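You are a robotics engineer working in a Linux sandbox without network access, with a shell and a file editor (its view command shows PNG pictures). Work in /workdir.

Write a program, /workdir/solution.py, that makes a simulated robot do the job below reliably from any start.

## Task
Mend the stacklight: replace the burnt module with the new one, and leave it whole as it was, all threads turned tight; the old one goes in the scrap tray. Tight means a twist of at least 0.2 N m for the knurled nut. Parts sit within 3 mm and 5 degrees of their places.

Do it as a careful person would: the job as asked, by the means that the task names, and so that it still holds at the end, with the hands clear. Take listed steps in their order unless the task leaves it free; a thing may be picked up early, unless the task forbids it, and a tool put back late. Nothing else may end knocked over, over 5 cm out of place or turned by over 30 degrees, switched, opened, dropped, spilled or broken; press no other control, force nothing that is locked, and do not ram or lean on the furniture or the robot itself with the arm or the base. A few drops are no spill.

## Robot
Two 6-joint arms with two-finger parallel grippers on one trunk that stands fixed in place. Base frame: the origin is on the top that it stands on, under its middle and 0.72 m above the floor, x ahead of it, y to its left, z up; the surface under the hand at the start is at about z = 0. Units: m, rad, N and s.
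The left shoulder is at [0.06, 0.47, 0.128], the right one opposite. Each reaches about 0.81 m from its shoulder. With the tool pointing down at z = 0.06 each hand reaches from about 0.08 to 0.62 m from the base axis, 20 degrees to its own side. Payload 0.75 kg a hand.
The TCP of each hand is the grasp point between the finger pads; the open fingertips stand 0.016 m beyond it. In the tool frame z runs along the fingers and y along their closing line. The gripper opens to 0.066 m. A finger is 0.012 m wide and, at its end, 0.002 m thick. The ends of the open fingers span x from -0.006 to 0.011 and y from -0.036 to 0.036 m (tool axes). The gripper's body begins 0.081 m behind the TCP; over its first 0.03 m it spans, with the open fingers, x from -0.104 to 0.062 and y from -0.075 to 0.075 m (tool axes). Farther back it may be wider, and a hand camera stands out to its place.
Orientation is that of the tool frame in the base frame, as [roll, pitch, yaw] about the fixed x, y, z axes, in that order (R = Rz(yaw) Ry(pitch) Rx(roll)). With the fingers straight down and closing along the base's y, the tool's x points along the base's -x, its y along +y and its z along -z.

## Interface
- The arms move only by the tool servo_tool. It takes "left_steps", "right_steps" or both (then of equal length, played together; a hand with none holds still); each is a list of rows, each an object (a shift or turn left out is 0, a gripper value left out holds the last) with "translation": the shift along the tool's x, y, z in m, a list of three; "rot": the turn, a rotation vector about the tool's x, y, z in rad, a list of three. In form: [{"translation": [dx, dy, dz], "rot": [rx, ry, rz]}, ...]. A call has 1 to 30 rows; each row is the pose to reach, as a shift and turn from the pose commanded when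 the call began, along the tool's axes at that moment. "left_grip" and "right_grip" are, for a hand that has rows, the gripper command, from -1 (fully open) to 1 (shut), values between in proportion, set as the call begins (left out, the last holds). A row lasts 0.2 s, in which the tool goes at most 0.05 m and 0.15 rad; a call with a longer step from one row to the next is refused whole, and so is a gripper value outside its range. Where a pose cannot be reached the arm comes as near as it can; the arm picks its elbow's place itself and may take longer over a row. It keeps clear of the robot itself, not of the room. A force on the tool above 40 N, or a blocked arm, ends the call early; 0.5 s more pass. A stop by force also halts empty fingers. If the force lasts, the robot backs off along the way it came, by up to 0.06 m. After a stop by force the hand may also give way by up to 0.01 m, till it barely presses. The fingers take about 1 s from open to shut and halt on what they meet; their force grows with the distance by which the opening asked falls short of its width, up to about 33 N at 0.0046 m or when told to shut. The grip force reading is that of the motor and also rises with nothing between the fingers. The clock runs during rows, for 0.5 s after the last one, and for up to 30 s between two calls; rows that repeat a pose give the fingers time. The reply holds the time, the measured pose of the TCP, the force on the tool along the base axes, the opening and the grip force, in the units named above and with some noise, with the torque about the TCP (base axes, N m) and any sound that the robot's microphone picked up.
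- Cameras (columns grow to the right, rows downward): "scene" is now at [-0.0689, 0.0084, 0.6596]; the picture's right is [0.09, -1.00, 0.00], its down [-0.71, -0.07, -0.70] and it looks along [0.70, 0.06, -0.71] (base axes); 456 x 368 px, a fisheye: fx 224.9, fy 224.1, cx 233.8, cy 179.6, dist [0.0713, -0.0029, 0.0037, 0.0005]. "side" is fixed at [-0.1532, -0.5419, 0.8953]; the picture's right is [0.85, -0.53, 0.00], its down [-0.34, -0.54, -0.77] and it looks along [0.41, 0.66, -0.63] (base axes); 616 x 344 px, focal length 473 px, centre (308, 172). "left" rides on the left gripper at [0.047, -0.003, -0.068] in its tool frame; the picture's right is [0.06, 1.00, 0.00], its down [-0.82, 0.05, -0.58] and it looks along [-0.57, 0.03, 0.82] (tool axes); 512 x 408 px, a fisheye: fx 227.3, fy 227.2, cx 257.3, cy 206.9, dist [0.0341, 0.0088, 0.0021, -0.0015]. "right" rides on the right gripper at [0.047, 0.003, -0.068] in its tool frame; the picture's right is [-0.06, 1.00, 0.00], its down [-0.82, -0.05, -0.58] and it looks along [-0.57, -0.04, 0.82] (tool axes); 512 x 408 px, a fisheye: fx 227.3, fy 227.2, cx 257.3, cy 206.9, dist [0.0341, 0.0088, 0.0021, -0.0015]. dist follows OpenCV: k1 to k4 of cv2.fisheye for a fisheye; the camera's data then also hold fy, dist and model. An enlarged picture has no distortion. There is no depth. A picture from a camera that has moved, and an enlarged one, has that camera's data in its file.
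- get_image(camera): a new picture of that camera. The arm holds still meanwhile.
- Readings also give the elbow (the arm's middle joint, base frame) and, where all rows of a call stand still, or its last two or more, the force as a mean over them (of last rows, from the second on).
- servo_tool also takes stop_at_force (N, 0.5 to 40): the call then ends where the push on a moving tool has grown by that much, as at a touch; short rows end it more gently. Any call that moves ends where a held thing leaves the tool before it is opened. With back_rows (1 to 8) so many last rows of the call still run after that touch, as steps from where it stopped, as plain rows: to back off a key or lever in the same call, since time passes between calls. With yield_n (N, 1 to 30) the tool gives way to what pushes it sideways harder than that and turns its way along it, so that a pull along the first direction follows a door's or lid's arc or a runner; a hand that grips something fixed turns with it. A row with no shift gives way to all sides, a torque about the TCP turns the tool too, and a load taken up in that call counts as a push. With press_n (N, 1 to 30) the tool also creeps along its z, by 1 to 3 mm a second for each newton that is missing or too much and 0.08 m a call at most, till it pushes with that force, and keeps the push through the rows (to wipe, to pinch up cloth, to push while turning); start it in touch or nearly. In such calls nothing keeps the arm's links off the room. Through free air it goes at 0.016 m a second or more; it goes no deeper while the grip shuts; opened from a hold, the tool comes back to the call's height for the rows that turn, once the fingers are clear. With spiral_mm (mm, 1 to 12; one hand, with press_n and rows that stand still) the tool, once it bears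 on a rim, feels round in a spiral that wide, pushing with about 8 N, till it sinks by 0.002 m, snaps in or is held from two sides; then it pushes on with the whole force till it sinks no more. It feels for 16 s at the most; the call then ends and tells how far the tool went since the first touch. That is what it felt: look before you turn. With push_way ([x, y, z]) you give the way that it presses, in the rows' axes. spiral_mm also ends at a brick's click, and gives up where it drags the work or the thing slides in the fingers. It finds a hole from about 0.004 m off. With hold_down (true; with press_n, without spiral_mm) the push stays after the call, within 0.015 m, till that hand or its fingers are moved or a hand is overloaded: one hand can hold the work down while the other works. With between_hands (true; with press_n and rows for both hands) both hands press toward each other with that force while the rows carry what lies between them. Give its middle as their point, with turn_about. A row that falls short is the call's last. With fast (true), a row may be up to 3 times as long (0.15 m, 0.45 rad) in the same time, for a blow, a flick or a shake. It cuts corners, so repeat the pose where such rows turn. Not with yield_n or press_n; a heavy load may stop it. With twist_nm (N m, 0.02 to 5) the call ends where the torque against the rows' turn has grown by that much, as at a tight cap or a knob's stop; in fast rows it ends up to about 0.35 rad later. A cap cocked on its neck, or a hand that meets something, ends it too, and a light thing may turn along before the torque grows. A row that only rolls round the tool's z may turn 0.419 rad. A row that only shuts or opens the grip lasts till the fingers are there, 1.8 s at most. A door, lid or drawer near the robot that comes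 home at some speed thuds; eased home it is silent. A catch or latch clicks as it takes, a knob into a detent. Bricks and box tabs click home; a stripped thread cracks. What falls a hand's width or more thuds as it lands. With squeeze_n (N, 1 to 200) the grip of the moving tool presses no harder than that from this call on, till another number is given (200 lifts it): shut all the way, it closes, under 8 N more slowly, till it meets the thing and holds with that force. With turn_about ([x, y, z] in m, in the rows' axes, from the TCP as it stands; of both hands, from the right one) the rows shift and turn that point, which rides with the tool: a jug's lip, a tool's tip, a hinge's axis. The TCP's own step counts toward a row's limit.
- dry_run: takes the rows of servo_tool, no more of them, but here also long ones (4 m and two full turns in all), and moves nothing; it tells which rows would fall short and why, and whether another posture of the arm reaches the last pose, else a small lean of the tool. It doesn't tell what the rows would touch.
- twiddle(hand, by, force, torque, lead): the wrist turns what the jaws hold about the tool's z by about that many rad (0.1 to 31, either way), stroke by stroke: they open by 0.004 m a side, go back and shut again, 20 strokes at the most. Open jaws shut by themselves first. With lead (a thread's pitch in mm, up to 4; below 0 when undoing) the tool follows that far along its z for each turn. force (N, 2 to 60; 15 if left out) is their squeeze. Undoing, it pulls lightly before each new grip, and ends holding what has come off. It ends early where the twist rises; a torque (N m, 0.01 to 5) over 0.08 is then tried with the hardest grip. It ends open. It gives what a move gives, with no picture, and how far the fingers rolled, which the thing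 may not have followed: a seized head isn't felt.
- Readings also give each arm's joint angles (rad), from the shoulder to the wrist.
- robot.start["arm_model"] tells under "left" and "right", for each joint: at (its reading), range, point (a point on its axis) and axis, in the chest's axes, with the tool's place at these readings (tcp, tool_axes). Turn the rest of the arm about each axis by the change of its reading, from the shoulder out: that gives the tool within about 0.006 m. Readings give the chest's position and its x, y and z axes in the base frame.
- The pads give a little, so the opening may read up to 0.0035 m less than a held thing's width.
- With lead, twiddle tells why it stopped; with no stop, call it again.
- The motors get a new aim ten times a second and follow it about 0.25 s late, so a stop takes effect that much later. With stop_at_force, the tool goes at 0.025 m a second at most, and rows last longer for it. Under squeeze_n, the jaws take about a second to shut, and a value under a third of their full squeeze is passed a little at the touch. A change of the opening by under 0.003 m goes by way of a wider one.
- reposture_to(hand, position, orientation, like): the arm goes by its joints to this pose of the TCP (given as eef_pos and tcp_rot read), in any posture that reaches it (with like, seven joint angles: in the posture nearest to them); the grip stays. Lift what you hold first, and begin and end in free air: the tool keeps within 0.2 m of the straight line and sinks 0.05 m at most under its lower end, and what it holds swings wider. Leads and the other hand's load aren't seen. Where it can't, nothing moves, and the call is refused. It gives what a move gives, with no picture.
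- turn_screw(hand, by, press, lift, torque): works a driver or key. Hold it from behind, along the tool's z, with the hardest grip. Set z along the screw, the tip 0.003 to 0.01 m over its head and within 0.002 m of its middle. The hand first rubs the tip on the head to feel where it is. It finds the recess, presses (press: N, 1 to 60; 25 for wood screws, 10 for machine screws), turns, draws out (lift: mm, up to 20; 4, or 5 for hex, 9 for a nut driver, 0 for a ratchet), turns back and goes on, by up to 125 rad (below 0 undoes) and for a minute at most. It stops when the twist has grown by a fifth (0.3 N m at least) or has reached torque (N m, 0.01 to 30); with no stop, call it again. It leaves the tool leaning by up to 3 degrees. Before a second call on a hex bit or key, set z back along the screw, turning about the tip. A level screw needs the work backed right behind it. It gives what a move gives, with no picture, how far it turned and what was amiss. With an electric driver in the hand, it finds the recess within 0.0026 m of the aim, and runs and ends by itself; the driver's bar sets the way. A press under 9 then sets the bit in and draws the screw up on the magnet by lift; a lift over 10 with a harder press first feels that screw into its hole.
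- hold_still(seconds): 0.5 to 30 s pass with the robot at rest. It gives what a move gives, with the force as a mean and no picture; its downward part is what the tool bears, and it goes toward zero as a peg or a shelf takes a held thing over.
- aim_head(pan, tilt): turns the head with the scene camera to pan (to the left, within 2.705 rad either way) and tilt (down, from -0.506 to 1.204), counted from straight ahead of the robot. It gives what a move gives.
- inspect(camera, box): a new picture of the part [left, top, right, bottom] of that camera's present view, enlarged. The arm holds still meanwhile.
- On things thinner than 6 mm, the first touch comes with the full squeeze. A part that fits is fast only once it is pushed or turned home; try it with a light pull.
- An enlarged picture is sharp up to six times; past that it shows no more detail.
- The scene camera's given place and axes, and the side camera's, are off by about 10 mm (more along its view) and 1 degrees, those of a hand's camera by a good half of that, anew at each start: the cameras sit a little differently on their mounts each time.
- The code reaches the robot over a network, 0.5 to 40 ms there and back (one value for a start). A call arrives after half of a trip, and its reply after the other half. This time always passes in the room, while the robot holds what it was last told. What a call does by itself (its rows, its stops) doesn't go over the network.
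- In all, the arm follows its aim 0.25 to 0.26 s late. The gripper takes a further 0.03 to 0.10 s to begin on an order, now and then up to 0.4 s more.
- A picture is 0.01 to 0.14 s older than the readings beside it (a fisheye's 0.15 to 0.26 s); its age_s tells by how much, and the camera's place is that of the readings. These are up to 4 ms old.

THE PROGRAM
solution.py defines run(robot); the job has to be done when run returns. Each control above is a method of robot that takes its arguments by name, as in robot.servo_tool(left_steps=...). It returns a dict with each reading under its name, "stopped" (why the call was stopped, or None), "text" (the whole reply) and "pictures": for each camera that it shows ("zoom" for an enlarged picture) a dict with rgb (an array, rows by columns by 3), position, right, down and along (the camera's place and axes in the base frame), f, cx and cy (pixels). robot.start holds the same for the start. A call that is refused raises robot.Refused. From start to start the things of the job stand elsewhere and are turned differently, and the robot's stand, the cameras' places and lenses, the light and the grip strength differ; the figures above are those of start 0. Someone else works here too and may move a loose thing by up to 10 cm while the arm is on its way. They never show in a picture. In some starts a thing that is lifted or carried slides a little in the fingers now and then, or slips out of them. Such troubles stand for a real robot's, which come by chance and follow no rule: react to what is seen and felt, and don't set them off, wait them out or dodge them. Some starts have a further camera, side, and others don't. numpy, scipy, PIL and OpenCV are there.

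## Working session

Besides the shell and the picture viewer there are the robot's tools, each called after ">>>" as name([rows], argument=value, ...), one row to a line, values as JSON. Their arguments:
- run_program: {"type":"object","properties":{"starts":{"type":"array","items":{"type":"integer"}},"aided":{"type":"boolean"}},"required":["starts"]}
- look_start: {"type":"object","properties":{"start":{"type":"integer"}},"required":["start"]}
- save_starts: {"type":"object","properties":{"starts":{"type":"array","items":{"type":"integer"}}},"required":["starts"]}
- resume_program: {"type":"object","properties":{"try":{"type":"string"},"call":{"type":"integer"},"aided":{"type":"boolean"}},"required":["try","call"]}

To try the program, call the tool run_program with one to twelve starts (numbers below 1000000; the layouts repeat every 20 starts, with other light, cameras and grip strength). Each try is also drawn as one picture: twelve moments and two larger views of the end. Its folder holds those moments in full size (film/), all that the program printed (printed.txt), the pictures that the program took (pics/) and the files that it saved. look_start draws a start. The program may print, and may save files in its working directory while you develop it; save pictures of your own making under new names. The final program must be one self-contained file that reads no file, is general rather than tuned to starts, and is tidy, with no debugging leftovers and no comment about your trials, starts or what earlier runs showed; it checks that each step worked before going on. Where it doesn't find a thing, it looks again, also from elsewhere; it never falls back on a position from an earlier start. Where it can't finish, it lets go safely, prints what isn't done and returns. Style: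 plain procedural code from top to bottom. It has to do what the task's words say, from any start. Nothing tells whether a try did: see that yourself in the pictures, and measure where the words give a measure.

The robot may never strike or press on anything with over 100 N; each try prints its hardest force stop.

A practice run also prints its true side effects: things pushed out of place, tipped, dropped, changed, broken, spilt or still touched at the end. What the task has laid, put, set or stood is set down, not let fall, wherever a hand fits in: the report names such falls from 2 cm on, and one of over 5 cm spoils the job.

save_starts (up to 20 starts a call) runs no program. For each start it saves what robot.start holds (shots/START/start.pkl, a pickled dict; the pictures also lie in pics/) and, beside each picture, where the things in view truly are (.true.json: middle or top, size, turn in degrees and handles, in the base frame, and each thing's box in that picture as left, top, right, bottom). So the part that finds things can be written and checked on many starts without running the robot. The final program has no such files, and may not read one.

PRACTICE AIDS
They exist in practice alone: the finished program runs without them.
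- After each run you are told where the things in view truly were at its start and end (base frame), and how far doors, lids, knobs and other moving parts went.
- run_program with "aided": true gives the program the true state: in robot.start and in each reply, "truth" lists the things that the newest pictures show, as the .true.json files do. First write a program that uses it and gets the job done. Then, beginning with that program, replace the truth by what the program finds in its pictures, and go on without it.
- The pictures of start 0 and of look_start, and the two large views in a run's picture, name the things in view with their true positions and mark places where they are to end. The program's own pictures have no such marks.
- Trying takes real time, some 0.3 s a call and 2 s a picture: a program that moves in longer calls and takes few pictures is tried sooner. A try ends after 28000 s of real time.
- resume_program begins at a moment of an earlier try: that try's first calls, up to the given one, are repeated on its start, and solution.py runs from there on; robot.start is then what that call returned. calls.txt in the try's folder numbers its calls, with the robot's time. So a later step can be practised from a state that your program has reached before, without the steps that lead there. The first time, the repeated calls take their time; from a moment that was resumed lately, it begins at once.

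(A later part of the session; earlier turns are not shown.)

>>> resume_program(try="049_start8166", call=356)

```text
start 8166: the program ran to its end; ended at 440 s after 7 calls; force stops 0; side effects: none; picture: runs/052_start8166/film.png
truly, at the start (base frame, m): green module middle [0.266, 0.14, 0.086], turned -90.0 degrees; new module middle [0.289, 0.237, 0.016], turned 167.0 degrees; red module middle [0.266, 0.14, 0.15], turned -90.0 degrees; buzzer module middle [0.266, 0.14, 0.177], turned -90.0 degrees; stacklight cover middle [0.266, 0.14, 0.193], turned -90.0 degrees; knurled nut middle [0.266, 0.14, 0.21], turned -90.0 degrees; burnt module middle [0.266, 0.14, 0.118], turned -90.0 degrees; scrap tray top [0.341, -0.015, 0.004], turned -90.0 degrees; thumb nut middle [0.216, -0.43, 0.011], turned -90.0 degrees; flanged bush middle [0.241, -0.348, 0.018], turned -90.0 degrees; flanged bush middle [0.241, -0.292, 0.018], turned -90.0 degrees; stacklight leaflet middle [0.53, 0.2, 0.133], turned -96.0 degrees; ring gear middle [0.386, -0.27, 0.012], turned -90.0 degrees; gear set leaflet middle [0.615, -0.49, 0.133], turned -90.0 degrees; flanged bush middle [0.241, -0.236, 0.018], turned -90.0 degrees; flanged bush middle [0.241, -0.18, 0.018], turned -90.0 degrees
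truly, at the end (base frame, m): green module middle [0.266, 0.14, 0.086], turned -90.0 degrees; new module middle [0.265, 0.14, 0.118], turned 12.0 degrees; red module middle [0.169, -0.002, 0.016], turned -109.0 degrees; buzzer module middle [0.189, 0.299, 0.011], turned -86.0 degrees; stacklight cover middle [0.303, 0.353, 0.006], turned -59.0 degrees; knurled nut middle [0.111, 0.208, 0.011], turned 85.0 degrees; burnt module middle [0.326, -0.01, 0.02], turned 12.0 degrees; scrap tray top [0.336, -0.015, 0.004], turned -89.0 degrees; scrap tray middle [0.336, -0.015, 0.018], turned -89.0 degrees; stacklight leaflet middle [0.53, 0.2, 0.133], turned -96.0 degrees; thumb nut middle [0.216, -0.43, 0.011], turned -90.0 degrees; flanged bush middle [0.241, -0.348, 0.018], turned -90.0 degrees; socket middle [0.016, 0.08, 0.014], turned -96.0 degrees; flanged bush middle [0.241, -0.292, 0.018], turned -90.0 degrees; ring gear middle [0.386, -0.27, 0.012], turned -90.0 degrees; flanged bush middle [0.241, -0.236, 0.018], turned -90.0 degrees
start [261.2 132.5 139.3] across 292.2 [0.4, 3.3, 8.5] F 2.0 0.0515 None []
spiral [260.5 133.9 137.9] across 292.3 [-0.1, 7.2, 6.6] F 3.6 0.0515 None ['the left tool went since the first touch: [-0.001, 0.0014, -0.0012]']
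relief [260.5 133.7 138. ] across 292.2 [-1.0, 4.2, 8.5] F 1.3 0.0515 None []
relief [260.5 133.7 138. ] across 292.2 [-1.4, 5.8, 8.4] F 1.8 0.0515 None []
relief [260.5 133.7 137.9] across 292.2 [-2.8, 7.6, 8.3] F 1.5 0.0515 None []
relief [260.7 133.7 138. ] across 292.4 [-3.2, 5.5, 7.7] F 0.1 0.0515 None []
open [258.  136.4 135.3] across 291.5 [-4.6, 6.9, -3.0] F -0.4 0.0661 None []
rise [259.1 133.5 249.8] across 290.9 [-2.0, 2.9, -5.8] F -0.2 0.0661 None []
```

```bash
cd /workdir && cp src.py solution.py && cp src.py dev/src_v053.py && diff dev/src_v049.py src.py; python3 -m pyflakes solution.py 2>&1 | head; awk 'length>120' solution.py | wc -l; python3 -c "import ast;ast.parse(open('solution.py').read())"
```

```text
675,677c675,676
<     """Opens the fingers to a width, or shuts them with 0."""
<     if width > 0:
<         arm.held = None
---
>     """Sends the fingers to a width, which ends any hold that they had."""
>     arm.held = None
1031c1030
<     """Shuts the fingers on the part between them."""
---
>     """Squeezes the part between the fingers with full force. Should it slip out, they stop short of the rod."""
1034c1033
<     set_fingers(job, arm, 0)
---
>     set_fingers(job, arm, 0 if part.name == "nut" else 2 * part.radius - 0.02)
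1396c1395
<     The robot moves the aim along by itself here, and leaves it a little below the tool.
---
>     Where it finds nothing, the robot leaves the aim below the tool and aside of it. The push from the side is let off.
1399a1399,1401
>         across = level(heading(arm.aim[0] - arm.shoulder) + np.pi / 2)
>         for _ in range(4):
>             shift(job, arm, 0.001 * (job.reading[arm.name + "_force"] @ across) * across)
python3.13: No module named pyflakes
0
```

>>> run_program(starts=[300,301,302,303,304,305,306,307,308,309])

```text
start 300: the program ran to its end; ended at 797 s after 680 calls; force stops 0; side effects: none; picture: runs/053_start300/film.png
truly, at the start (base frame, m): green module middle [0.266, 0.14, 0.086], turned -90.0 degrees; new module middle [0.15, 0.075, 0.016], turned 59.0 degrees; red module middle [0.266, 0.14, 0.15], turned -90.0 degrees; buzzer module middle [0.266, 0.14, 0.177], turned -90.0 degrees; stacklight cover middle [0.266, 0.14, 0.193], turned -90.0 degrees; knurled nut middle [0.266, 0.14, 0.21], turned -90.0 degrees; burnt module middle [0.266, 0.14, 0.118], turned -90.0 degrees; scrap tray top [0.341, -0.015, 0.004], turned -90.0 degrees; thumb nut middle [0.216, -0.43, 0.011], turned -90.0 degrees; flanged bush middle [0.241, -0.348, 0.018], turned -90.0 degrees; flanged bush middle [0.241, -0.292, 0.018], turned -90.0 degrees; ring gear middle [0.386, -0.27, 0.012], turned -90.0 degrees; gear set leaflet middle [0.615, -0.49, 0.133], turned -90.0 degrees; flanged bush middle [0.241, -0.236, 0.018], turned -90.0 degrees; flanged bush middle [0.241, -0.18, 0.018], turned -90.0 degrees; stacklight leaflet middle [0.559, 0.063, 0.133], turned -90.0 degrees
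truly, at the end (base frame, m): green module middle [0.266, 0.14, 0.086], turned -90.0 degrees; new module middle [0.266, 0.141, 0.118], turned 150.0 degrees; red module middle [0.267, 0.14, 0.15], turned -135.0 degrees; buzzer module middle [0.266, 0.141, 0.177], turned -106.0 degrees; stacklight cover middle [0.266, 0.14, 0.193], turned -91.0 degrees; knurled nut middle [0.266, 0.14, 0.21], turned 101.0 degrees; burnt module middle [0.339, -0.003, 0.02], turned 34.0 degrees; scrap tray top [0.341, -0.015, 0.004], turned -90.0 degrees; thumb nut middle [0.216, -0.43, 0.011], turned -90.0 degrees; flanged bush middle [0.241, -0.348, 0.018], turned -90.0 degrees; flanged bush middle [0.241, -0.292, 0.018], turned -90.0 degrees; ring gear middle [0.386, -0.27, 0.012], turned -90.0 degrees; flanged bush middle [0.241, -0.236, 0.018], turned -90.0 degrees; gear set leaflet middle [0.615, -0.49, 0.133], turned -90.0 degrees; flanged bush middle [0.241, -0.18, 0.018], turned -90.0 degrees
Setback: the burnt module left the fingers.
Setback: the red module is no longer under the hand.
The stacklight is mended. Its nut is turned to 0.44 N m.

start 301: the program ran to its end; ended at 737 s after 618 calls; force stops 0; side effects: none; picture: runs/053_start301/film.png
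truly, at the start (base frame, m): green module middle [0.266, 0.24, 0.086], turned -90.0 degrees; new module middle [0.301, 0.299, 0.016], turned -46.0 degrees; red module middle [0.266, 0.24, 0.15], turned -90.0 degrees; buzzer module middle [0.266, 0.24, 0.177], turned -90.0 degrees; stacklight cover middle [0.266, 0.24, 0.193], turned -90.0 degrees; knurled nut middle [0.266, 0.24, 0.21], turned -90.0 degrees; burnt module middle [0.266, 0.24, 0.118], turned -90.0 degrees; scrap tray top [0.341, 0.085, 0.004], turned -90.0 degrees; thumb nut middle [0.216, -0.33, 0.011], turned -90.0 degrees; flanged bush middle [0.241, -0.248, 0.018], turned -90.0 degrees; gear set leaflet middle [0.615, -0.39, 0.133], turned -90.0 degrees; flanged bush middle [0.241, -0.192, 0.018], turned -90.0 degrees; stacklight leaflet middle [0.58, 0.278, 0.133], turned -88.0 degrees; ring gear middle [0.386, -0.17, 0.012], turned -90.0 degrees
truly, at the end (base frame, m): green module middle [0.266, 0.24, 0.086], turned -90.0 degrees; new module middle [0.266, 0.239, 0.118], turned 119.0 degrees; red module middle [0.266, 0.24, 0.15], turned -90.0 degrees; buzzer module middle [0.266, 0.239, 0.177], turned -91.0 degrees; stacklight cover middle [0.266, 0.239, 0.193], turned -88.0 degrees; knurled nut middle [0.266, 0.24, 0.21], turned 113.0 degrees; burnt module middle [0.343, 0.091, 0.02], turned -82.0 degrees; scrap tray top [0.341, 0.085, 0.004], turned -90.0 degrees; thumb nut middle [0.216, -0.33, 0.011], turned -90.0 degrees; flanged bush middle [0.241, -0.248, 0.018], turned -90.0 degrees; gear set leaflet middle [0.615, -0.39, 0.133], turned -90.0 degrees; stacklight leaflet middle [0.58, 0.278, 0.133], turned -88.0 degrees; flanged bush middle [0.241, -0.192, 0.018], turned -90.0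 degrees; ring gear middle [0.386, -0.17, 0.012], turned -90.0 degrees; flanged bush middle [0.241, -0.136, 0.018], turned -90.0 degrees
Setback: the burnt module left the fingers.
The stacklight is mended. Its nut is turned to 0.40 N m.

start 302: the program ran to its end; ended at 727 s after 617 calls; force stops 0; side effects: none; picture: runs/053_start302/film.png
truly, at the start (base frame, m): green module middle [0.266, 0.14, 0.086], turned -90.0 degrees; new module middle [0.322, 0.098, 0.016], turned 20.0 degrees; red module middle [0.266, 0.14, 0.15], turned -90.0 degrees; buzzer module middle [0.266, 0.14, 0.177], turned -90.0 degrees; stacklight cover middle [0.266, 0.14, 0.193], turned -90.0 degrees; knurled nut middle [0.266, 0.14, 0.21], turned -90.0 degrees; burnt module middle [0.266, 0.14, 0.118], turned -90.0 degrees; scrap tray top [0.192, -0.009, 0.004], turned 148.0 degrees; thumb nut middle [0.216, -0.43, 0.011], turned -90.0 degrees; flanged bush middle [0.241, -0.348, 0.018], turned -90.0 degrees; flanged bush middle [0.241, -0.292, 0.018], turned -90.0 degrees; ring gear middle [0.386, -0.27, 0.012], turned -90.0 degrees; gear set leaflet middle [0.615, -0.49, 0.133], turned -90.0 degrees; flanged bush middle [0.241, -0.236, 0.018], turned -90.0 degrees; flanged bush middle [0.241, -0.18, 0.018], turned -90.0 degrees; stacklight leaflet middle [0.568, 0.115, 0.133], turned -77.0 degrees
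truly, at the end (base frame, m): green module middle [0.267, 0.14, 0.086], turned -90.0 degrees; new module middle [0.266, 0.14, 0.118], turned -136.0 degrees; red module middle [0.266, 0.14, 0.15], turned -89.0 degrees; buzzer module middle [0.266, 0.141, 0.177], turned -96.0 degrees; stacklight cover middle [0.266, 0.141, 0.193], turned -92.0 degrees; knurled nut middle [0.266, 0.14, 0.21], turned 96.0 degrees; burnt module middle [0.194, -0.015, 0.02], turned -104.0 degrees; scrap tray top [0.192, -0.009, 0.004], turned 148.0 degrees; thumb nut middle [0.216, -0.43, 0.011], turned -90.0 degrees; flanged bush middle [0.241, -0.348, 0.018], turned -90.0 degrees; flanged bush middle [0.241, -0.292, 0.018], turned -90.0 degrees; ring gear middle [0.386, -0.27, 0.012], turned -90.0 degrees; flanged bush middle [0.241, -0.236, 0.018], turned -90.0 degrees; gear set leaflet middle [0.615, -0.49, 0.133], turned -90.0 degrees; flanged bush middle [0.241, -0.18, 0.018], turned -90.0 degrees
The stacklight is mended. Its nut is turned to 0.42 N m.

start 303: the program ran to its end; ended at 667 s after 563 calls; force stops 0; side effects: none; picture: runs/053_start303/film.png
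truly, at the start (base frame, m): green module middle [0.266, 0.14, 0.086], turned -90.0 degrees; new module middle [0.118, 0.053, 0.016], turned 31.0 degrees; red module middle [0.266, 0.14, 0.15], turned -90.0 degrees; buzzer module middle [0.266, 0.14, 0.177], turned -90.0 degrees; stacklight cover middle [0.266, 0.14, 0.193], turned -90.0 degrees; knurled nut middle [0.266, 0.14, 0.21], turned -90.0 degrees; burnt module middle [0.266, 0.14, 0.118], turned -90.0 degrees; scrap tray top [0.274, -0.011, 0.004], turned 11.0 degrees; thumb nut middle [0.216, -0.43, 0.011], turned -90.0 degrees; flanged bush middle [0.241, -0.348, 0.018], turned -90.0 degrees; flanged bush middle [0.241, -0.292, 0.018], turned -90.0 degrees; stacklight leaflet middle [0.473, 0.12, 0.133], turned -86.0 degrees; ring gear middle [0.386, -0.27, 0.012], turned -90.0 degrees; gear set leaflet middle [0.615, -0.49, 0.133], turned -90.0 degrees; flanged bush middle [0.241, -0.236, 0.018], turned -90.0 degrees; flanged bush middle [0.241, -0.18, 0.018], turned -90.0 degrees
truly, at the end (base frame, m): green module middle [0.266, 0.14, 0.086], turned -90.0 degrees; new module middle [0.266, 0.14, 0.118], turned -38.0 degrees; red module middle [0.265, 0.14, 0.15], turned -86.0 degrees; buzzer module middle [0.266, 0.141, 0.177], turned -95.0 degrees; stacklight cover middle [0.266, 0.141, 0.193], turned -91.0 degrees; knurled nut middle [0.266, 0.14, 0.21], turned 126.0 degrees; burnt module middle [0.275, -0.012, 0.02], turned -95.0 degrees; scrap tray top [0.274, -0.011, 0.004], turned 11.0 degrees; thumb nut middle [0.216, -0.43, 0.011], turned -90.0 degrees; flanged bush middle [0.241, -0.348, 0.018], turned -90.0 degrees; flanged bush middle [0.241, -0.292, 0.018], turned -90.0 degrees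; ring gear middle [0.386, -0.27, 0.012], turned -90.0 degrees; gear set leaflet middle [0.615, -0.49, 0.133], turned -90.0 degrees; flanged bush middle [0.241, -0.236, 0.018], turned -90.0 degrees; flanged bush middle [0.241, -0.18, 0.018], turned -90.0 degrees; stacklight leaflet middle [0.473, 0.12, 0.133], turned -86.0 degrees
The stacklight is mended. Its nut is turned to 0.37 N m.

start 304: the program ran to its end; ended at 887 s after 740 calls; force stops 0; side effects: none; picture: runs/053_start304/film.png
truly, at the start (base frame, m): green module middle [0.266, 0.14, 0.086], turned -90.0 degrees; new module middle [0.21, 0.098, 0.016], turned 39.0 degrees; red module middle [0.266, 0.14, 0.15], turned -90.0 degrees; buzzer module middle [0.266, 0.14, 0.177], turned -90.0 degrees; stacklight cover middle [0.266, 0.14, 0.193], turned -90.0 degrees; knurled nut middle [0.266, 0.14, 0.21], turned -90.0 degrees; burnt module middle [0.266, 0.14, 0.118], turned -90.0 degrees; scrap tray top [0.341, -0.015, 0.004], turned -90.0 degrees; thumb nut middle [0.216, -0.43, 0.011], turned -90.0 degrees; flanged bush middle [0.241, -0.348, 0.018], turned -90.0 degrees; flanged bush middle [0.241, -0.292, 0.018], turned -90.0 degrees; ring gear middle [0.386, -0.27, 0.012], turned -90.0 degrees; gear set leaflet middle [0.615, -0.49, 0.133], turned -90.0 degrees; flanged bush middle [0.241, -0.236, 0.018], turned -90.0 degrees; flanged bush middle [0.241, -0.18, 0.018], turned -90.0 degrees; stacklight leaflet middle [0.571, 0.11, 0.133], turned -82.0 degrees
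truly, at the end (base frame, m): green module middle [0.266, 0.14, 0.086], turned -90.0 degrees; new module middle [0.266, 0.14, 0.118], turned -86.0 degrees; red module middle [0.266, 0.141, 0.15], turned -81.0 degrees; buzzer module middle [0.266, 0.139, 0.177], turned -84.0 degrees; stacklight cover middle [0.266, 0.14, 0.193], turned -73.0 degrees; knurled nut middle [0.266, 0.14, 0.21], turned 70.0 degrees; burnt module middle [0.345, -0.019, 0.02], turned 8.0 degrees; scrap tray top [0.341, -0.015, 0.004], turned -90.0 degrees; thumb nut middle [0.216, -0.43, 0.011], turned -90.0 degrees; flanged bush middle [0.241, -0.348, 0.018], turned -90.0 degrees; flanged bush middle [0.241, -0.292, 0.018], turned -90.0 degrees; ring gear middle [0.386, -0.27, 0.012], turned -90.0 degrees; flanged bush middle [0.241, -0.236, 0.018], turned -90.0 degrees; gear set leaflet middle [0.615, -0.49, 0.133], turned -90.0 degrees; flanged bush middle [0.241, -0.18, 0.018], turned -90.0 degrees
Setback: the red module left the fingers.
The stacklight is mended. Its nut is turned to 0.36 N m.

start 305: the program ran to its end; ended at 647 s after 566 calls; force stops 0; side effects: none; picture: runs/053_start305/film.png
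truly, at the start (base frame, m): green module middle [0.266, 0.24, 0.086], turned -90.0 degrees; new module middle [0.17, 0.055, 0.016], turned 20.0 degrees; red module middle [0.266, 0.24, 0.15], turned -90.0 degrees; buzzer module middle [0.266, 0.24, 0.177], turned -90.0 degrees; stacklight cover middle [0.266, 0.24, 0.193], turned -90.0 degrees; knurled nut middle [0.266, 0.24, 0.21], turned -90.0 degrees; burnt module middle [0.266, 0.24, 0.118], turned -90.0 degrees; scrap tray top [0.317, 0.122, 0.004], turned 180.0 degrees; thumb nut middle [0.216, -0.33, 0.011], turned -90.0 degrees; flanged bush middle [0.241, -0.248, 0.018], turned -90.0 degrees; stacklight leaflet middle [0.546, 0.359, 0.133], turned -96.0 degrees; gear set leaflet middle [0.615, -0.39, 0.133], turned -90.0 degrees; flanged bush middle [0.241, -0.192, 0.018], turned -90.0 degrees; ring gear middle [0.386, -0.17, 0.012], turned -90.0 degrees
truly, at the end (base frame, m): green module middle [0.266, 0.24, 0.086], turned -90.0 degrees; new module middle [0.265, 0.24, 0.118], turned 43.0 degrees; red module middle [0.266, 0.239, 0.15], turned -90.0 degrees; buzzer module middle [0.265, 0.24, 0.177], turned -85.0 degrees; stacklight cover middle [0.265, 0.24, 0.193], turned -92.0 degrees; knurled nut middle [0.266, 0.24, 0.21], turned 58.0 degrees; burnt module middle [0.319, 0.122, 0.02], turned -83.0 degrees; scrap tray top [0.317, 0.122, 0.004], turned 180.0 degrees; stacklight leaflet middle [0.546, 0.359, 0.133], turned -96.0 degrees; thumb nut middle [0.216, -0.33, 0.011], turned -90.0 degrees; flanged bush middle [0.241, -0.248, 0.018], turned -90.0 degrees; gear set leaflet middle [0.615, -0.39, 0.133], turned -90.0 degrees; flanged bush middle [0.241, -0.192, 0.018], turned -90.0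 degrees; ring gear middle [0.386, -0.17, 0.012], turned -90.0 degrees; flanged bush middle [0.241, -0.136, 0.018], turned -90.0 degrees
The stacklight is mended. Its nut is turned to 0.36 N m.

start 306: the program ran to its end; ended at 728 s after 634 calls; force stops 0; side effects: none; picture: runs/053_start306/film.png
truly, at the start (base frame, m): green module middle [0.266, 0.14, 0.086], turned -90.0 degrees; new module middle [0.289, 0.237, 0.016], turned 167.0 degrees; red module middle [0.266, 0.14, 0.15], turned -90.0 degrees; buzzer module middle [0.266, 0.14, 0.177], turned -90.0 degrees; stacklight cover middle [0.266, 0.14, 0.193], turned -90.0 degrees; knurled nut middle [0.266, 0.14, 0.21], turned -90.0 degrees; burnt module middle [0.266, 0.14, 0.118], turned -90.0 degrees; scrap tray top [0.341, -0.015, 0.004], turned -90.0 degrees; thumb nut middle [0.216, -0.43, 0.011], turned -90.0 degrees; flanged bush middle [0.241, -0.348, 0.018], turned -90.0 degrees; flanged bush middle [0.241, -0.292, 0.018], turned -90.0 degrees; stacklight leaflet middle [0.53, 0.2, 0.133], turned -96.0 degrees; ring gear middle [0.386, -0.27, 0.012], turned -90.0 degrees; gear set leaflet middle [0.615, -0.49, 0.133], turned -90.0 degrees; flanged bush middle [0.241, -0.236, 0.018], turned -90.0 degrees; flanged bush middle [0.241, -0.18, 0.018], turned -90.0 degrees
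truly, at the end (base frame, m): green module middle [0.266, 0.14, 0.086], turned -90.0 degrees; new module middle [0.265, 0.14, 0.118], turned -154.0 degrees; red module middle [0.265, 0.14, 0.15], turned -85.0 degrees; buzzer module middle [0.265, 0.139, 0.177], turned -88.0 degrees; stacklight cover middle [0.265, 0.14, 0.193], turned -90.0 degrees; knurled nut middle [0.266, 0.14, 0.21], turned 138.0 degrees; burnt module middle [0.332, -0.012, 0.02], turned 14.0 degrees; scrap tray top [0.34, -0.015, 0.004], turned -90.0 degrees; thumb nut middle [0.216, -0.43, 0.011], turned -90.0 degrees; flanged bush middle [0.241, -0.348, 0.018], turned -90.0 degrees; flanged bush middle [0.241, -0.292, 0.018], turned -90.0 degrees; ring gear middle [0.386, -0.27, 0.012], turned -90.0 degrees; flanged bush middle [0.241, -0.236, 0.018], turned -90.0 degrees; gear set leaflet middle [0.615, -0.49, 0.133], turned -90.0 degrees; stacklight leaflet middle [0.53, 0.2, 0.133], turned -96.0 degrees; flanged bush middle [0.241, -0.18, 0.018], turned -90.0 degrees
The stacklight is mended. Its nut is turned to 0.36 N m.

start 307: the program ran to its end; ended at 736 s after 614 calls; force stops 0; side effects: none; picture: runs/053_start307/film.png
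truly, at the start (base frame, m): green module middle [0.266, 0.14, 0.086], turned -90.0 degrees; new module middle [0.17, 0.174, 0.016], turned -106.0 degrees; red module middle [0.266, 0.14, 0.15], turned -90.0 degrees; buzzer module middle [0.266, 0.14, 0.177], turned -90.0 degrees; stacklight cover middle [0.266, 0.14, 0.193], turned -90.0 degrees; knurled nut middle [0.266, 0.14, 0.21], turned -90.0 degrees; burnt module middle [0.266, 0.14, 0.118], turned -90.0 degrees; scrap tray top [0.341, -0.015, 0.004], turned -90.0 degrees; thumb nut middle [0.216, -0.43, 0.011], turned -90.0 degrees; flanged bush middle [0.241, -0.348, 0.018], turned -90.0 degrees; flanged bush middle [0.241, -0.292, 0.018], turned -90.0 degrees; ring gear middle [0.386, -0.27, 0.012], turned -90.0 degrees; gear set leaflet middle [0.615, -0.49, 0.133], turned -90.0 degrees; flanged bush middle [0.241, -0.236, 0.018], turned -90.0 degrees; stacklight leaflet middle [0.548, 0.085, 0.133], turned -87.0 degrees; flanged bush middle [0.241, -0.18, 0.018], turned -90.0 degrees
truly, at the end (base frame, m): green module middle [0.266, 0.14, 0.086], turned -90.0 degrees; new module middle [0.266, 0.141, 0.118], turned -10.0 degrees; red module middle [0.266, 0.141, 0.15], turned -92.0 degrees; buzzer module middle [0.266, 0.141, 0.177], turned -91.0 degrees; stacklight cover middle [0.266, 0.141, 0.193], turned -91.0 degrees; knurled nut middle [0.266, 0.14, 0.21], turned 98.0 degrees; burnt module middle [0.353, -0.01, 0.02], turned 37.0 degrees; scrap tray top [0.341, -0.015, 0.004], turned -90.0 degrees; thumb nut middle [0.216, -0.43, 0.011], turned -90.0 degrees; flanged bush middle [0.241, -0.348, 0.018], turned -90.0 degrees; flanged bush middle [0.241, -0.292, 0.018], turned -90.0 degrees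; ring gear middle [0.386, -0.27, 0.012], turned -90.0 degrees; flanged bush middle [0.241, -0.236, 0.018], turned -90.0 degrees; gear set leaflet middle [0.615, -0.49, 0.133], turned -90.0 degrees; flanged bush middle [0.241, -0.18, 0.018], turned -90.0 degrees
Setback: the burnt module is no longer under the hand.
The stacklight is mended. Its nut is turned to 0.40 N m.

start 308: the program ran to its end; ended at 665 s after 563 calls; force stops 0; side effects: none; picture: runs/053_start308/film.png
truly, at the start (base frame, m): green module middle [0.316, 0.24, 0.086], turned -90.0 degrees; new module middle [0.184, 0.086, 0.016], turned -101.0 degrees; red module middle [0.316, 0.24, 0.15], turned -90.0 degrees; buzzer module middle [0.316, 0.24, 0.177], turned -90.0 degrees; stacklight cover middle [0.316, 0.24, 0.193], turned -90.0 degrees; knurled nut middle [0.316, 0.24, 0.21], turned -90.0 degrees; burnt module middle [0.316, 0.24, 0.118], turned -90.0 degrees; scrap tray top [0.391, 0.085, 0.004], turned -90.0 degrees; thumb nut middle [0.266, -0.33, 0.011], turned -90.0 degrees; flanged bush middle [0.291, -0.248, 0.018], turned -90.0 degrees; flanged bush middle [0.291, -0.192, 0.018], turned -90.0 degrees; gear set leaflet middle [0.665, -0.39, 0.133], turned -90.0 degrees
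truly, at the end (base frame, m): green module middle [0.316, 0.24, 0.086], turned -90.0 degrees; new module middle [0.316, 0.239, 0.118], turned -56.0 degrees; red module middle [0.315, 0.239, 0.15], turned -110.0 degrees; buzzer module middle [0.315, 0.24, 0.177], turned -107.0 degrees; stacklight cover middle [0.317, 0.239, 0.193], turned -86.0 degrees; knurled nut middle [0.316, 0.24, 0.21], turned 180.0 degrees; burnt module middle [0.398, 0.075, 0.02], turned -110.0 degrees; scrap tray top [0.391, 0.085, 0.004], turned -90.0 degrees; thumb nut middle [0.266, -0.33, 0.011], turned -90.0 degrees; flanged bush middle [0.291, -0.248, 0.018], turned -90.0 degrees; flanged bush middle [0.291, -0.192, 0.018], turned -90.0 degrees; gear set leaflet middle [0.665, -0.39, 0.133], turned -90.0 degrees; ring gear middle [0.436, -0.17, 0.012], turned -90.0 degrees; flanged bush middle [0.291, -0.136, 0.018], turned -90.0 degrees
The stacklight is mended. Its nut is turned to 0.36 N m.

start 309: the program ran to its end; ended at 997 s after 770 calls; force stops 0; side effects: none; picture: runs/053_start309/film.png
truly, at the start (base frame, m): green module middle [0.316, -0.01, 0.086], turned -90.0 degrees; new module middle [0.394, 0.034, 0.016], turned 146.0 degrees; red module middle [0.316, -0.01, 0.15], turned -90.0 degrees; buzzer module middle [0.316, -0.01, 0.177], turned -90.0 degrees; stacklight cover middle [0.316, -0.01, 0.193], turned -90.0 degrees; knurled nut middle [0.316, -0.01, 0.21], turned -90.0 degrees; burnt module middle [0.316, -0.01, 0.118], turned -90.0 degrees; scrap tray top [0.258, -0.129, 0.004], turned 88.0 degrees; scrap tray middle [0.258, -0.129, 0.018], turned 88.0 degrees; flanged bush middle [0.291, -0.33, 0.018], turned -90.0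 degrees; flanged bush middle [0.291, -0.386, 0.018], turned -90.0 degrees; stacklight leaflet middle [0.593, -0.035, 0.133], turned -77.0 degrees; socket middle [0.066, -0.07, 0.014], turned -96.0 degrees; flanged bush middle [0.291, -0.442, 0.018], turned -90.0 degrees
truly, at the end (base frame, m): green module middle [0.317, -0.011, 0.086], turned -94.0 degrees; new module middle [0.316, -0.009, 0.118], turned -57.0 degrees; red module middle [0.316, -0.011, 0.15], turned -100.0 degrees; buzzer module middle [0.316, -0.01, 0.177], turned -134.0 degrees; stacklight cover middle [0.317, -0.009, 0.193], turned -9.0 degrees; knurled nut middle [0.316, -0.01, 0.21], turned -92.0 degrees; burnt module middle [0.263, -0.127, 0.02], turned -94.0 degrees; scrap tray top [0.258, -0.129, 0.004], turned 88.0 degrees; flanged bush middle [0.291, -0.442, 0.018], turned -90.0 degrees; flanged bush middle [0.291, -0.498, 0.018], turned -90.0 degrees; flanged bush middle [0.291, -0.386, 0.018], turned -90.0 degrees; flanged bush middle [0.291, -0.33, 0.018], turned -90.0 degrees; ring gear middle [0.436, -0.42, 0.012], turned -90.0 degrees; thumb nut middle [0.266, -0.58, 0.011], turned -90.0 degrees
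The stacklight is mended. Its nut is turned to 0.40 N m.
```

View /workdir/runs/053_start304/film.png

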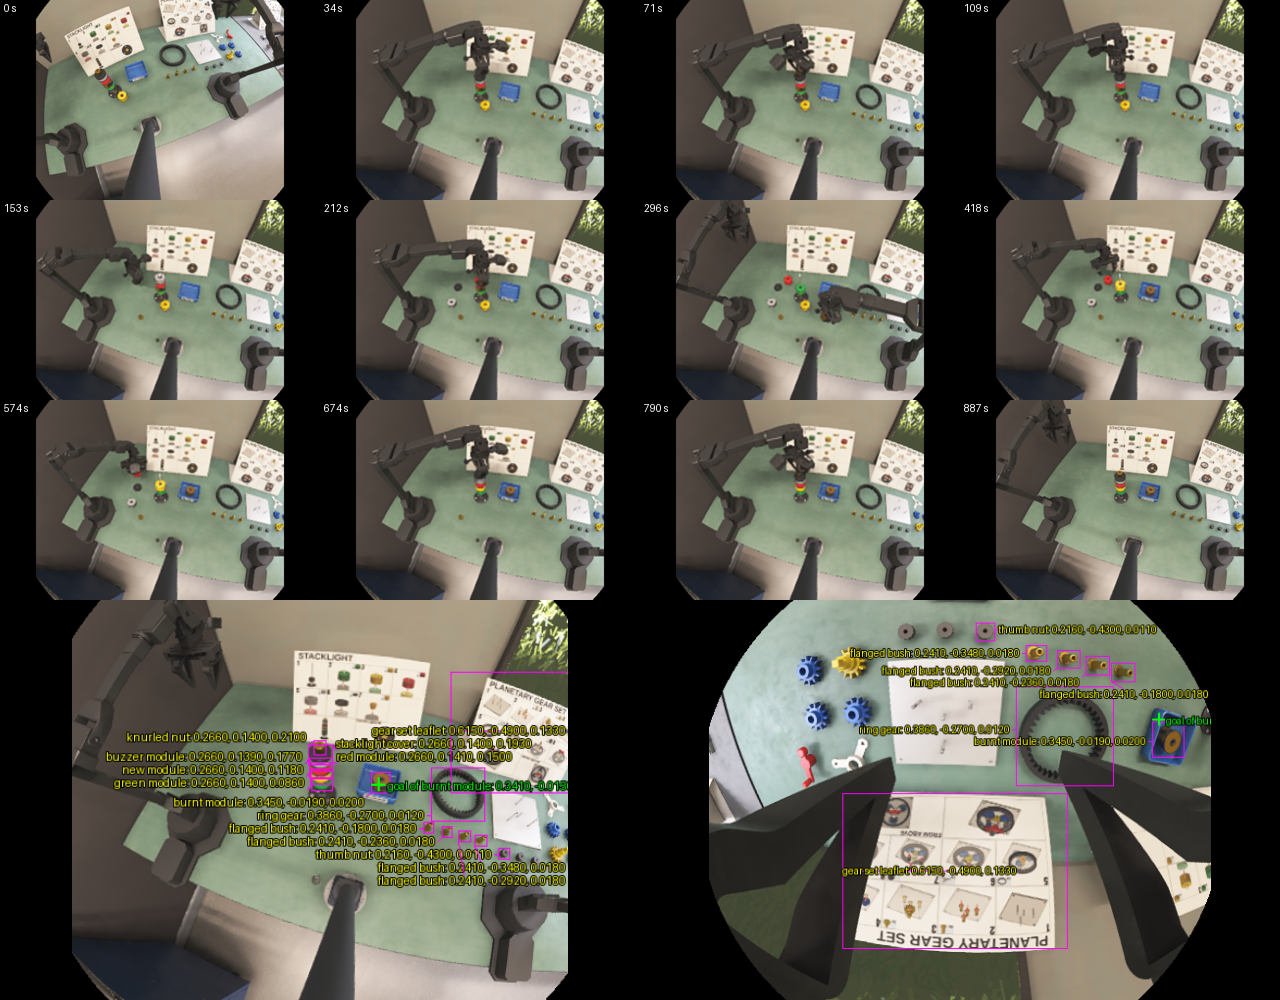

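```bash
cd /workdir && cat dev/sheet.py; for s in 300 301 304 307; do echo $s; cat runs/053_start$s/printed.txt; ls runs/053_start$s/pics | wc -l; done; ls runs/053_start307/pics | tr '\n' ' '
```

```text
import sys,cv2,numpy as np,glob
run=sys.argv[1]; lo,hi=int(sys.argv[2]),int(sys.argv[3]); out=sys.argv[4]
fs=[f for f in sorted(glob.glob(f'runs/{run}/pics/*.png')) if lo<=int(f.split('/')[-1][:3])<=hi]
ims=[]
for f in fs:
    im=cv2.resize(cv2.imread(f),(250,250)); cv2.putText(im,f.split('/')[-1][:3],(3,16),0,0.6,(0,0,255),2); ims.append(im)
while len(ims)%5: ims.append(np.zeros_like(ims[0]))
cv2.imwrite(out,np.vstack([np.hstack(ims[i:i+5]) for i in range(0,len(ims),5)]))
300
Setback: the burnt module left the fingers.
Setback: the red module is no longer under the hand.
The stacklight is mended. Its nut is turned to 0.44 N m.
218
301
Setback: the burnt module left the fingers.
The stacklight is mended. Its nut is turned to 0.40 N m.
192
304
Setback: the red module left the fingers.
The stacklight is mended. Its nut is turned to 0.36 N m.
228
307
Setback: the burnt module is no longer under the hand.
The stacklight is mended. Its nut is turned to 0.40 N m.
198
000_left.json 000_left.png 000_right.json 000_right.png 000_scene.json 000_scene.png 000_side.json 000_side.png 004_scene.json 004_scene.png 006_zoom.json 006_zoom.png 010_zoom.json 010_zoom.png 012_zoom.json 012_zoom.png 015_zoom.json 015_zoom.png 018_zoom.json 018_zoom.png 020_zoom.json 020_zoom.png 024_zoom.json 024_zoom.png 026_zoom.json 026_zoom.png 030_zoom.json 030_zoom.png 033_zoom.json 033_zoom.png 045_zoom.json 045_zoom.png 053_zoom.json 053_zoom.png 062_zoom.json 062_zoom.png 071_zoom.json 071_zoom.png 080_zoom.json 080_zoom.png 087_zoom.json 087_zoom.png 095_zoom.json 095_zoom.png 104_zoom.json 104_zoom.png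 107_zoom.json 107_zoom.png 110_zoom.json 110_zoom.png 125_zoom.json 125_zoom.png 129_zoom.json 129_zoom.png 137_zoom.json 137_zoom.png 141_zoom.json 141_zoom.png 142_zoom.json 142_zoom.png 145_zoom.json 145_zoom.png 160_zoom.json 160_zoom.png 163_zoom.json 163_zoom.png 176_zoom.json 176_zoom.png 179_zoom.json 179_zoom.png 180_zoom.json 180_zoom.png 184_zoom.json 184_zoom.png 198_zoom.json 198_zoom.png 201_zoom.json 201_zoom.png 215_zoom.json 215_zoom.png 219_zoom.json 219_zoom.png 220_zoom.json 220_zoom.png 223_zoom.json 223_zoom.png 236_zoom.json 236_zoom.png 239_zoom.json 239_zoom.png 250_zoom.json 250_zoom.png 253_zoom.json 253_zoom.png 254_zoom.json 254_zoom.png 255_zoom.json 255_zoom.png 259_zoom.json 259_zoom.png 269_zoom.json 269_zoom.png 274_zoom.json 274_zoom.png 276_zoom.json 276_zoom.png 279_zoom.json 279_zoom.png 284_zoom.json 284_zoom.png 287_zoom.json 287_zoom.png 290_zoom.json 290_zoom.png 301_zoom.json 301_zoom.png 304_zoom.json 304_zoom.png 306_zoom.json 306_zoom.png 308_zoom.json 308_zoom.png 322_zoom.json 322_zoom.png 323_zoom.json 323_zoom.png 328_zoom.json 328_zoom.png 331_zoom.json 331_zoom.png 334_zoom.json 334_zoom.png 346_zoom.json 346_zoom.png 374_zoom.json 374_zoom.png 375_zoom.json 375_zoom.png 378_zoom.json 378_zoom.png 381_zoom.json 381_zoom.png 396_zoom.json 396_zoom.png 424_zoom.json 424_zoom.png 425_zoom.json 425_zoom.png 428_zoom.json 428_zoom.png 431_zoom.json 431_zoom.png 444_zoom.json 444_zoom.png 470_zoom.json 470_zoom.png 471_zoom.json 471_zoom.png 474_zoom.json 474_zoom.png 477_zoom.json 477_zoom.png 487_zoom.json 487_zoom.png 513_zoom.json 513_zoom.png 514_zoom.json 514_zoom.png 517_zoom.json 517_zoom.png 522_zoom.json 522_zoom.png 534_zoom.json 534_zoom.png 555_zoom.json 555_zoom.png 558_zoom.json 558_zoom.png 561_zoom.json 561_zoom.png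 575_zoom.json 575_zoom.png 586_zoom.json 586_zoom.png 595_zoom.json 595_zoom.png 605_zoom.json 605_zoom.png 614_zoom.json 614_zoom.png 626_zoom.json 626_zoom.png 636_zoom.json 636_zoom.png 649_zoom.json 649_zoom.png 663_zoom.json 663_zoom.png 
```

```bash
cd /workdir && python3 dev/sheet.py 053_start307 250 334 /tmp/a.png; ls runs/053_start304/pics/*.png | sed 's/.*\///;s/_.*//' | tr '\n' ' '; python3 dev/sheet.py 053_start304 395 545 /tmp/b.png; echo; ls runs/053_start300/pics/*.png | sed 's/.*\///;s/_.*//' | tr '\n' ' '
```

```text
000 000 000 000 004 006 010 012 015 018 020 024 026 030 033 045 053 060 068 077 084 092 102 105 108 123 127 137 140 141 145 159 163 176 179 180 184 199 202 216 219 220 224 238 241 252 255 256 257 260 273 278 280 283 295 298 300 302 318 319 323 326 336 341 353 356 360 372 399 400 404 407 423 426 429 433 436 470 475 478 481 494 499 511 514 517 533 559 560 564 567 579 604 605 608 611 621 646 647 650 654 666 684 687 690 704 715 724 734 743 753 764 773 793 
000 000 000 000 004 006 010 012 015 018 020 024 026 030 033 046 054 063 072 081 090 097 107 109 113 128 131 141 144 145 149 163 166 179 183 184 187 202 205 219 222 223 227 241 244 256 262 265 268 280 283 284 285 289 300 305 307 310 322 325 327 329 345 348 352 353 356 359 371 398 399 402 405 410 413 416 429 432 444 447 451 465 491 492 495 498 511 537 538 541 544 554 579 580 583 587 601 620 623 626 642 652 663 673 684 694 704 718 732 
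```

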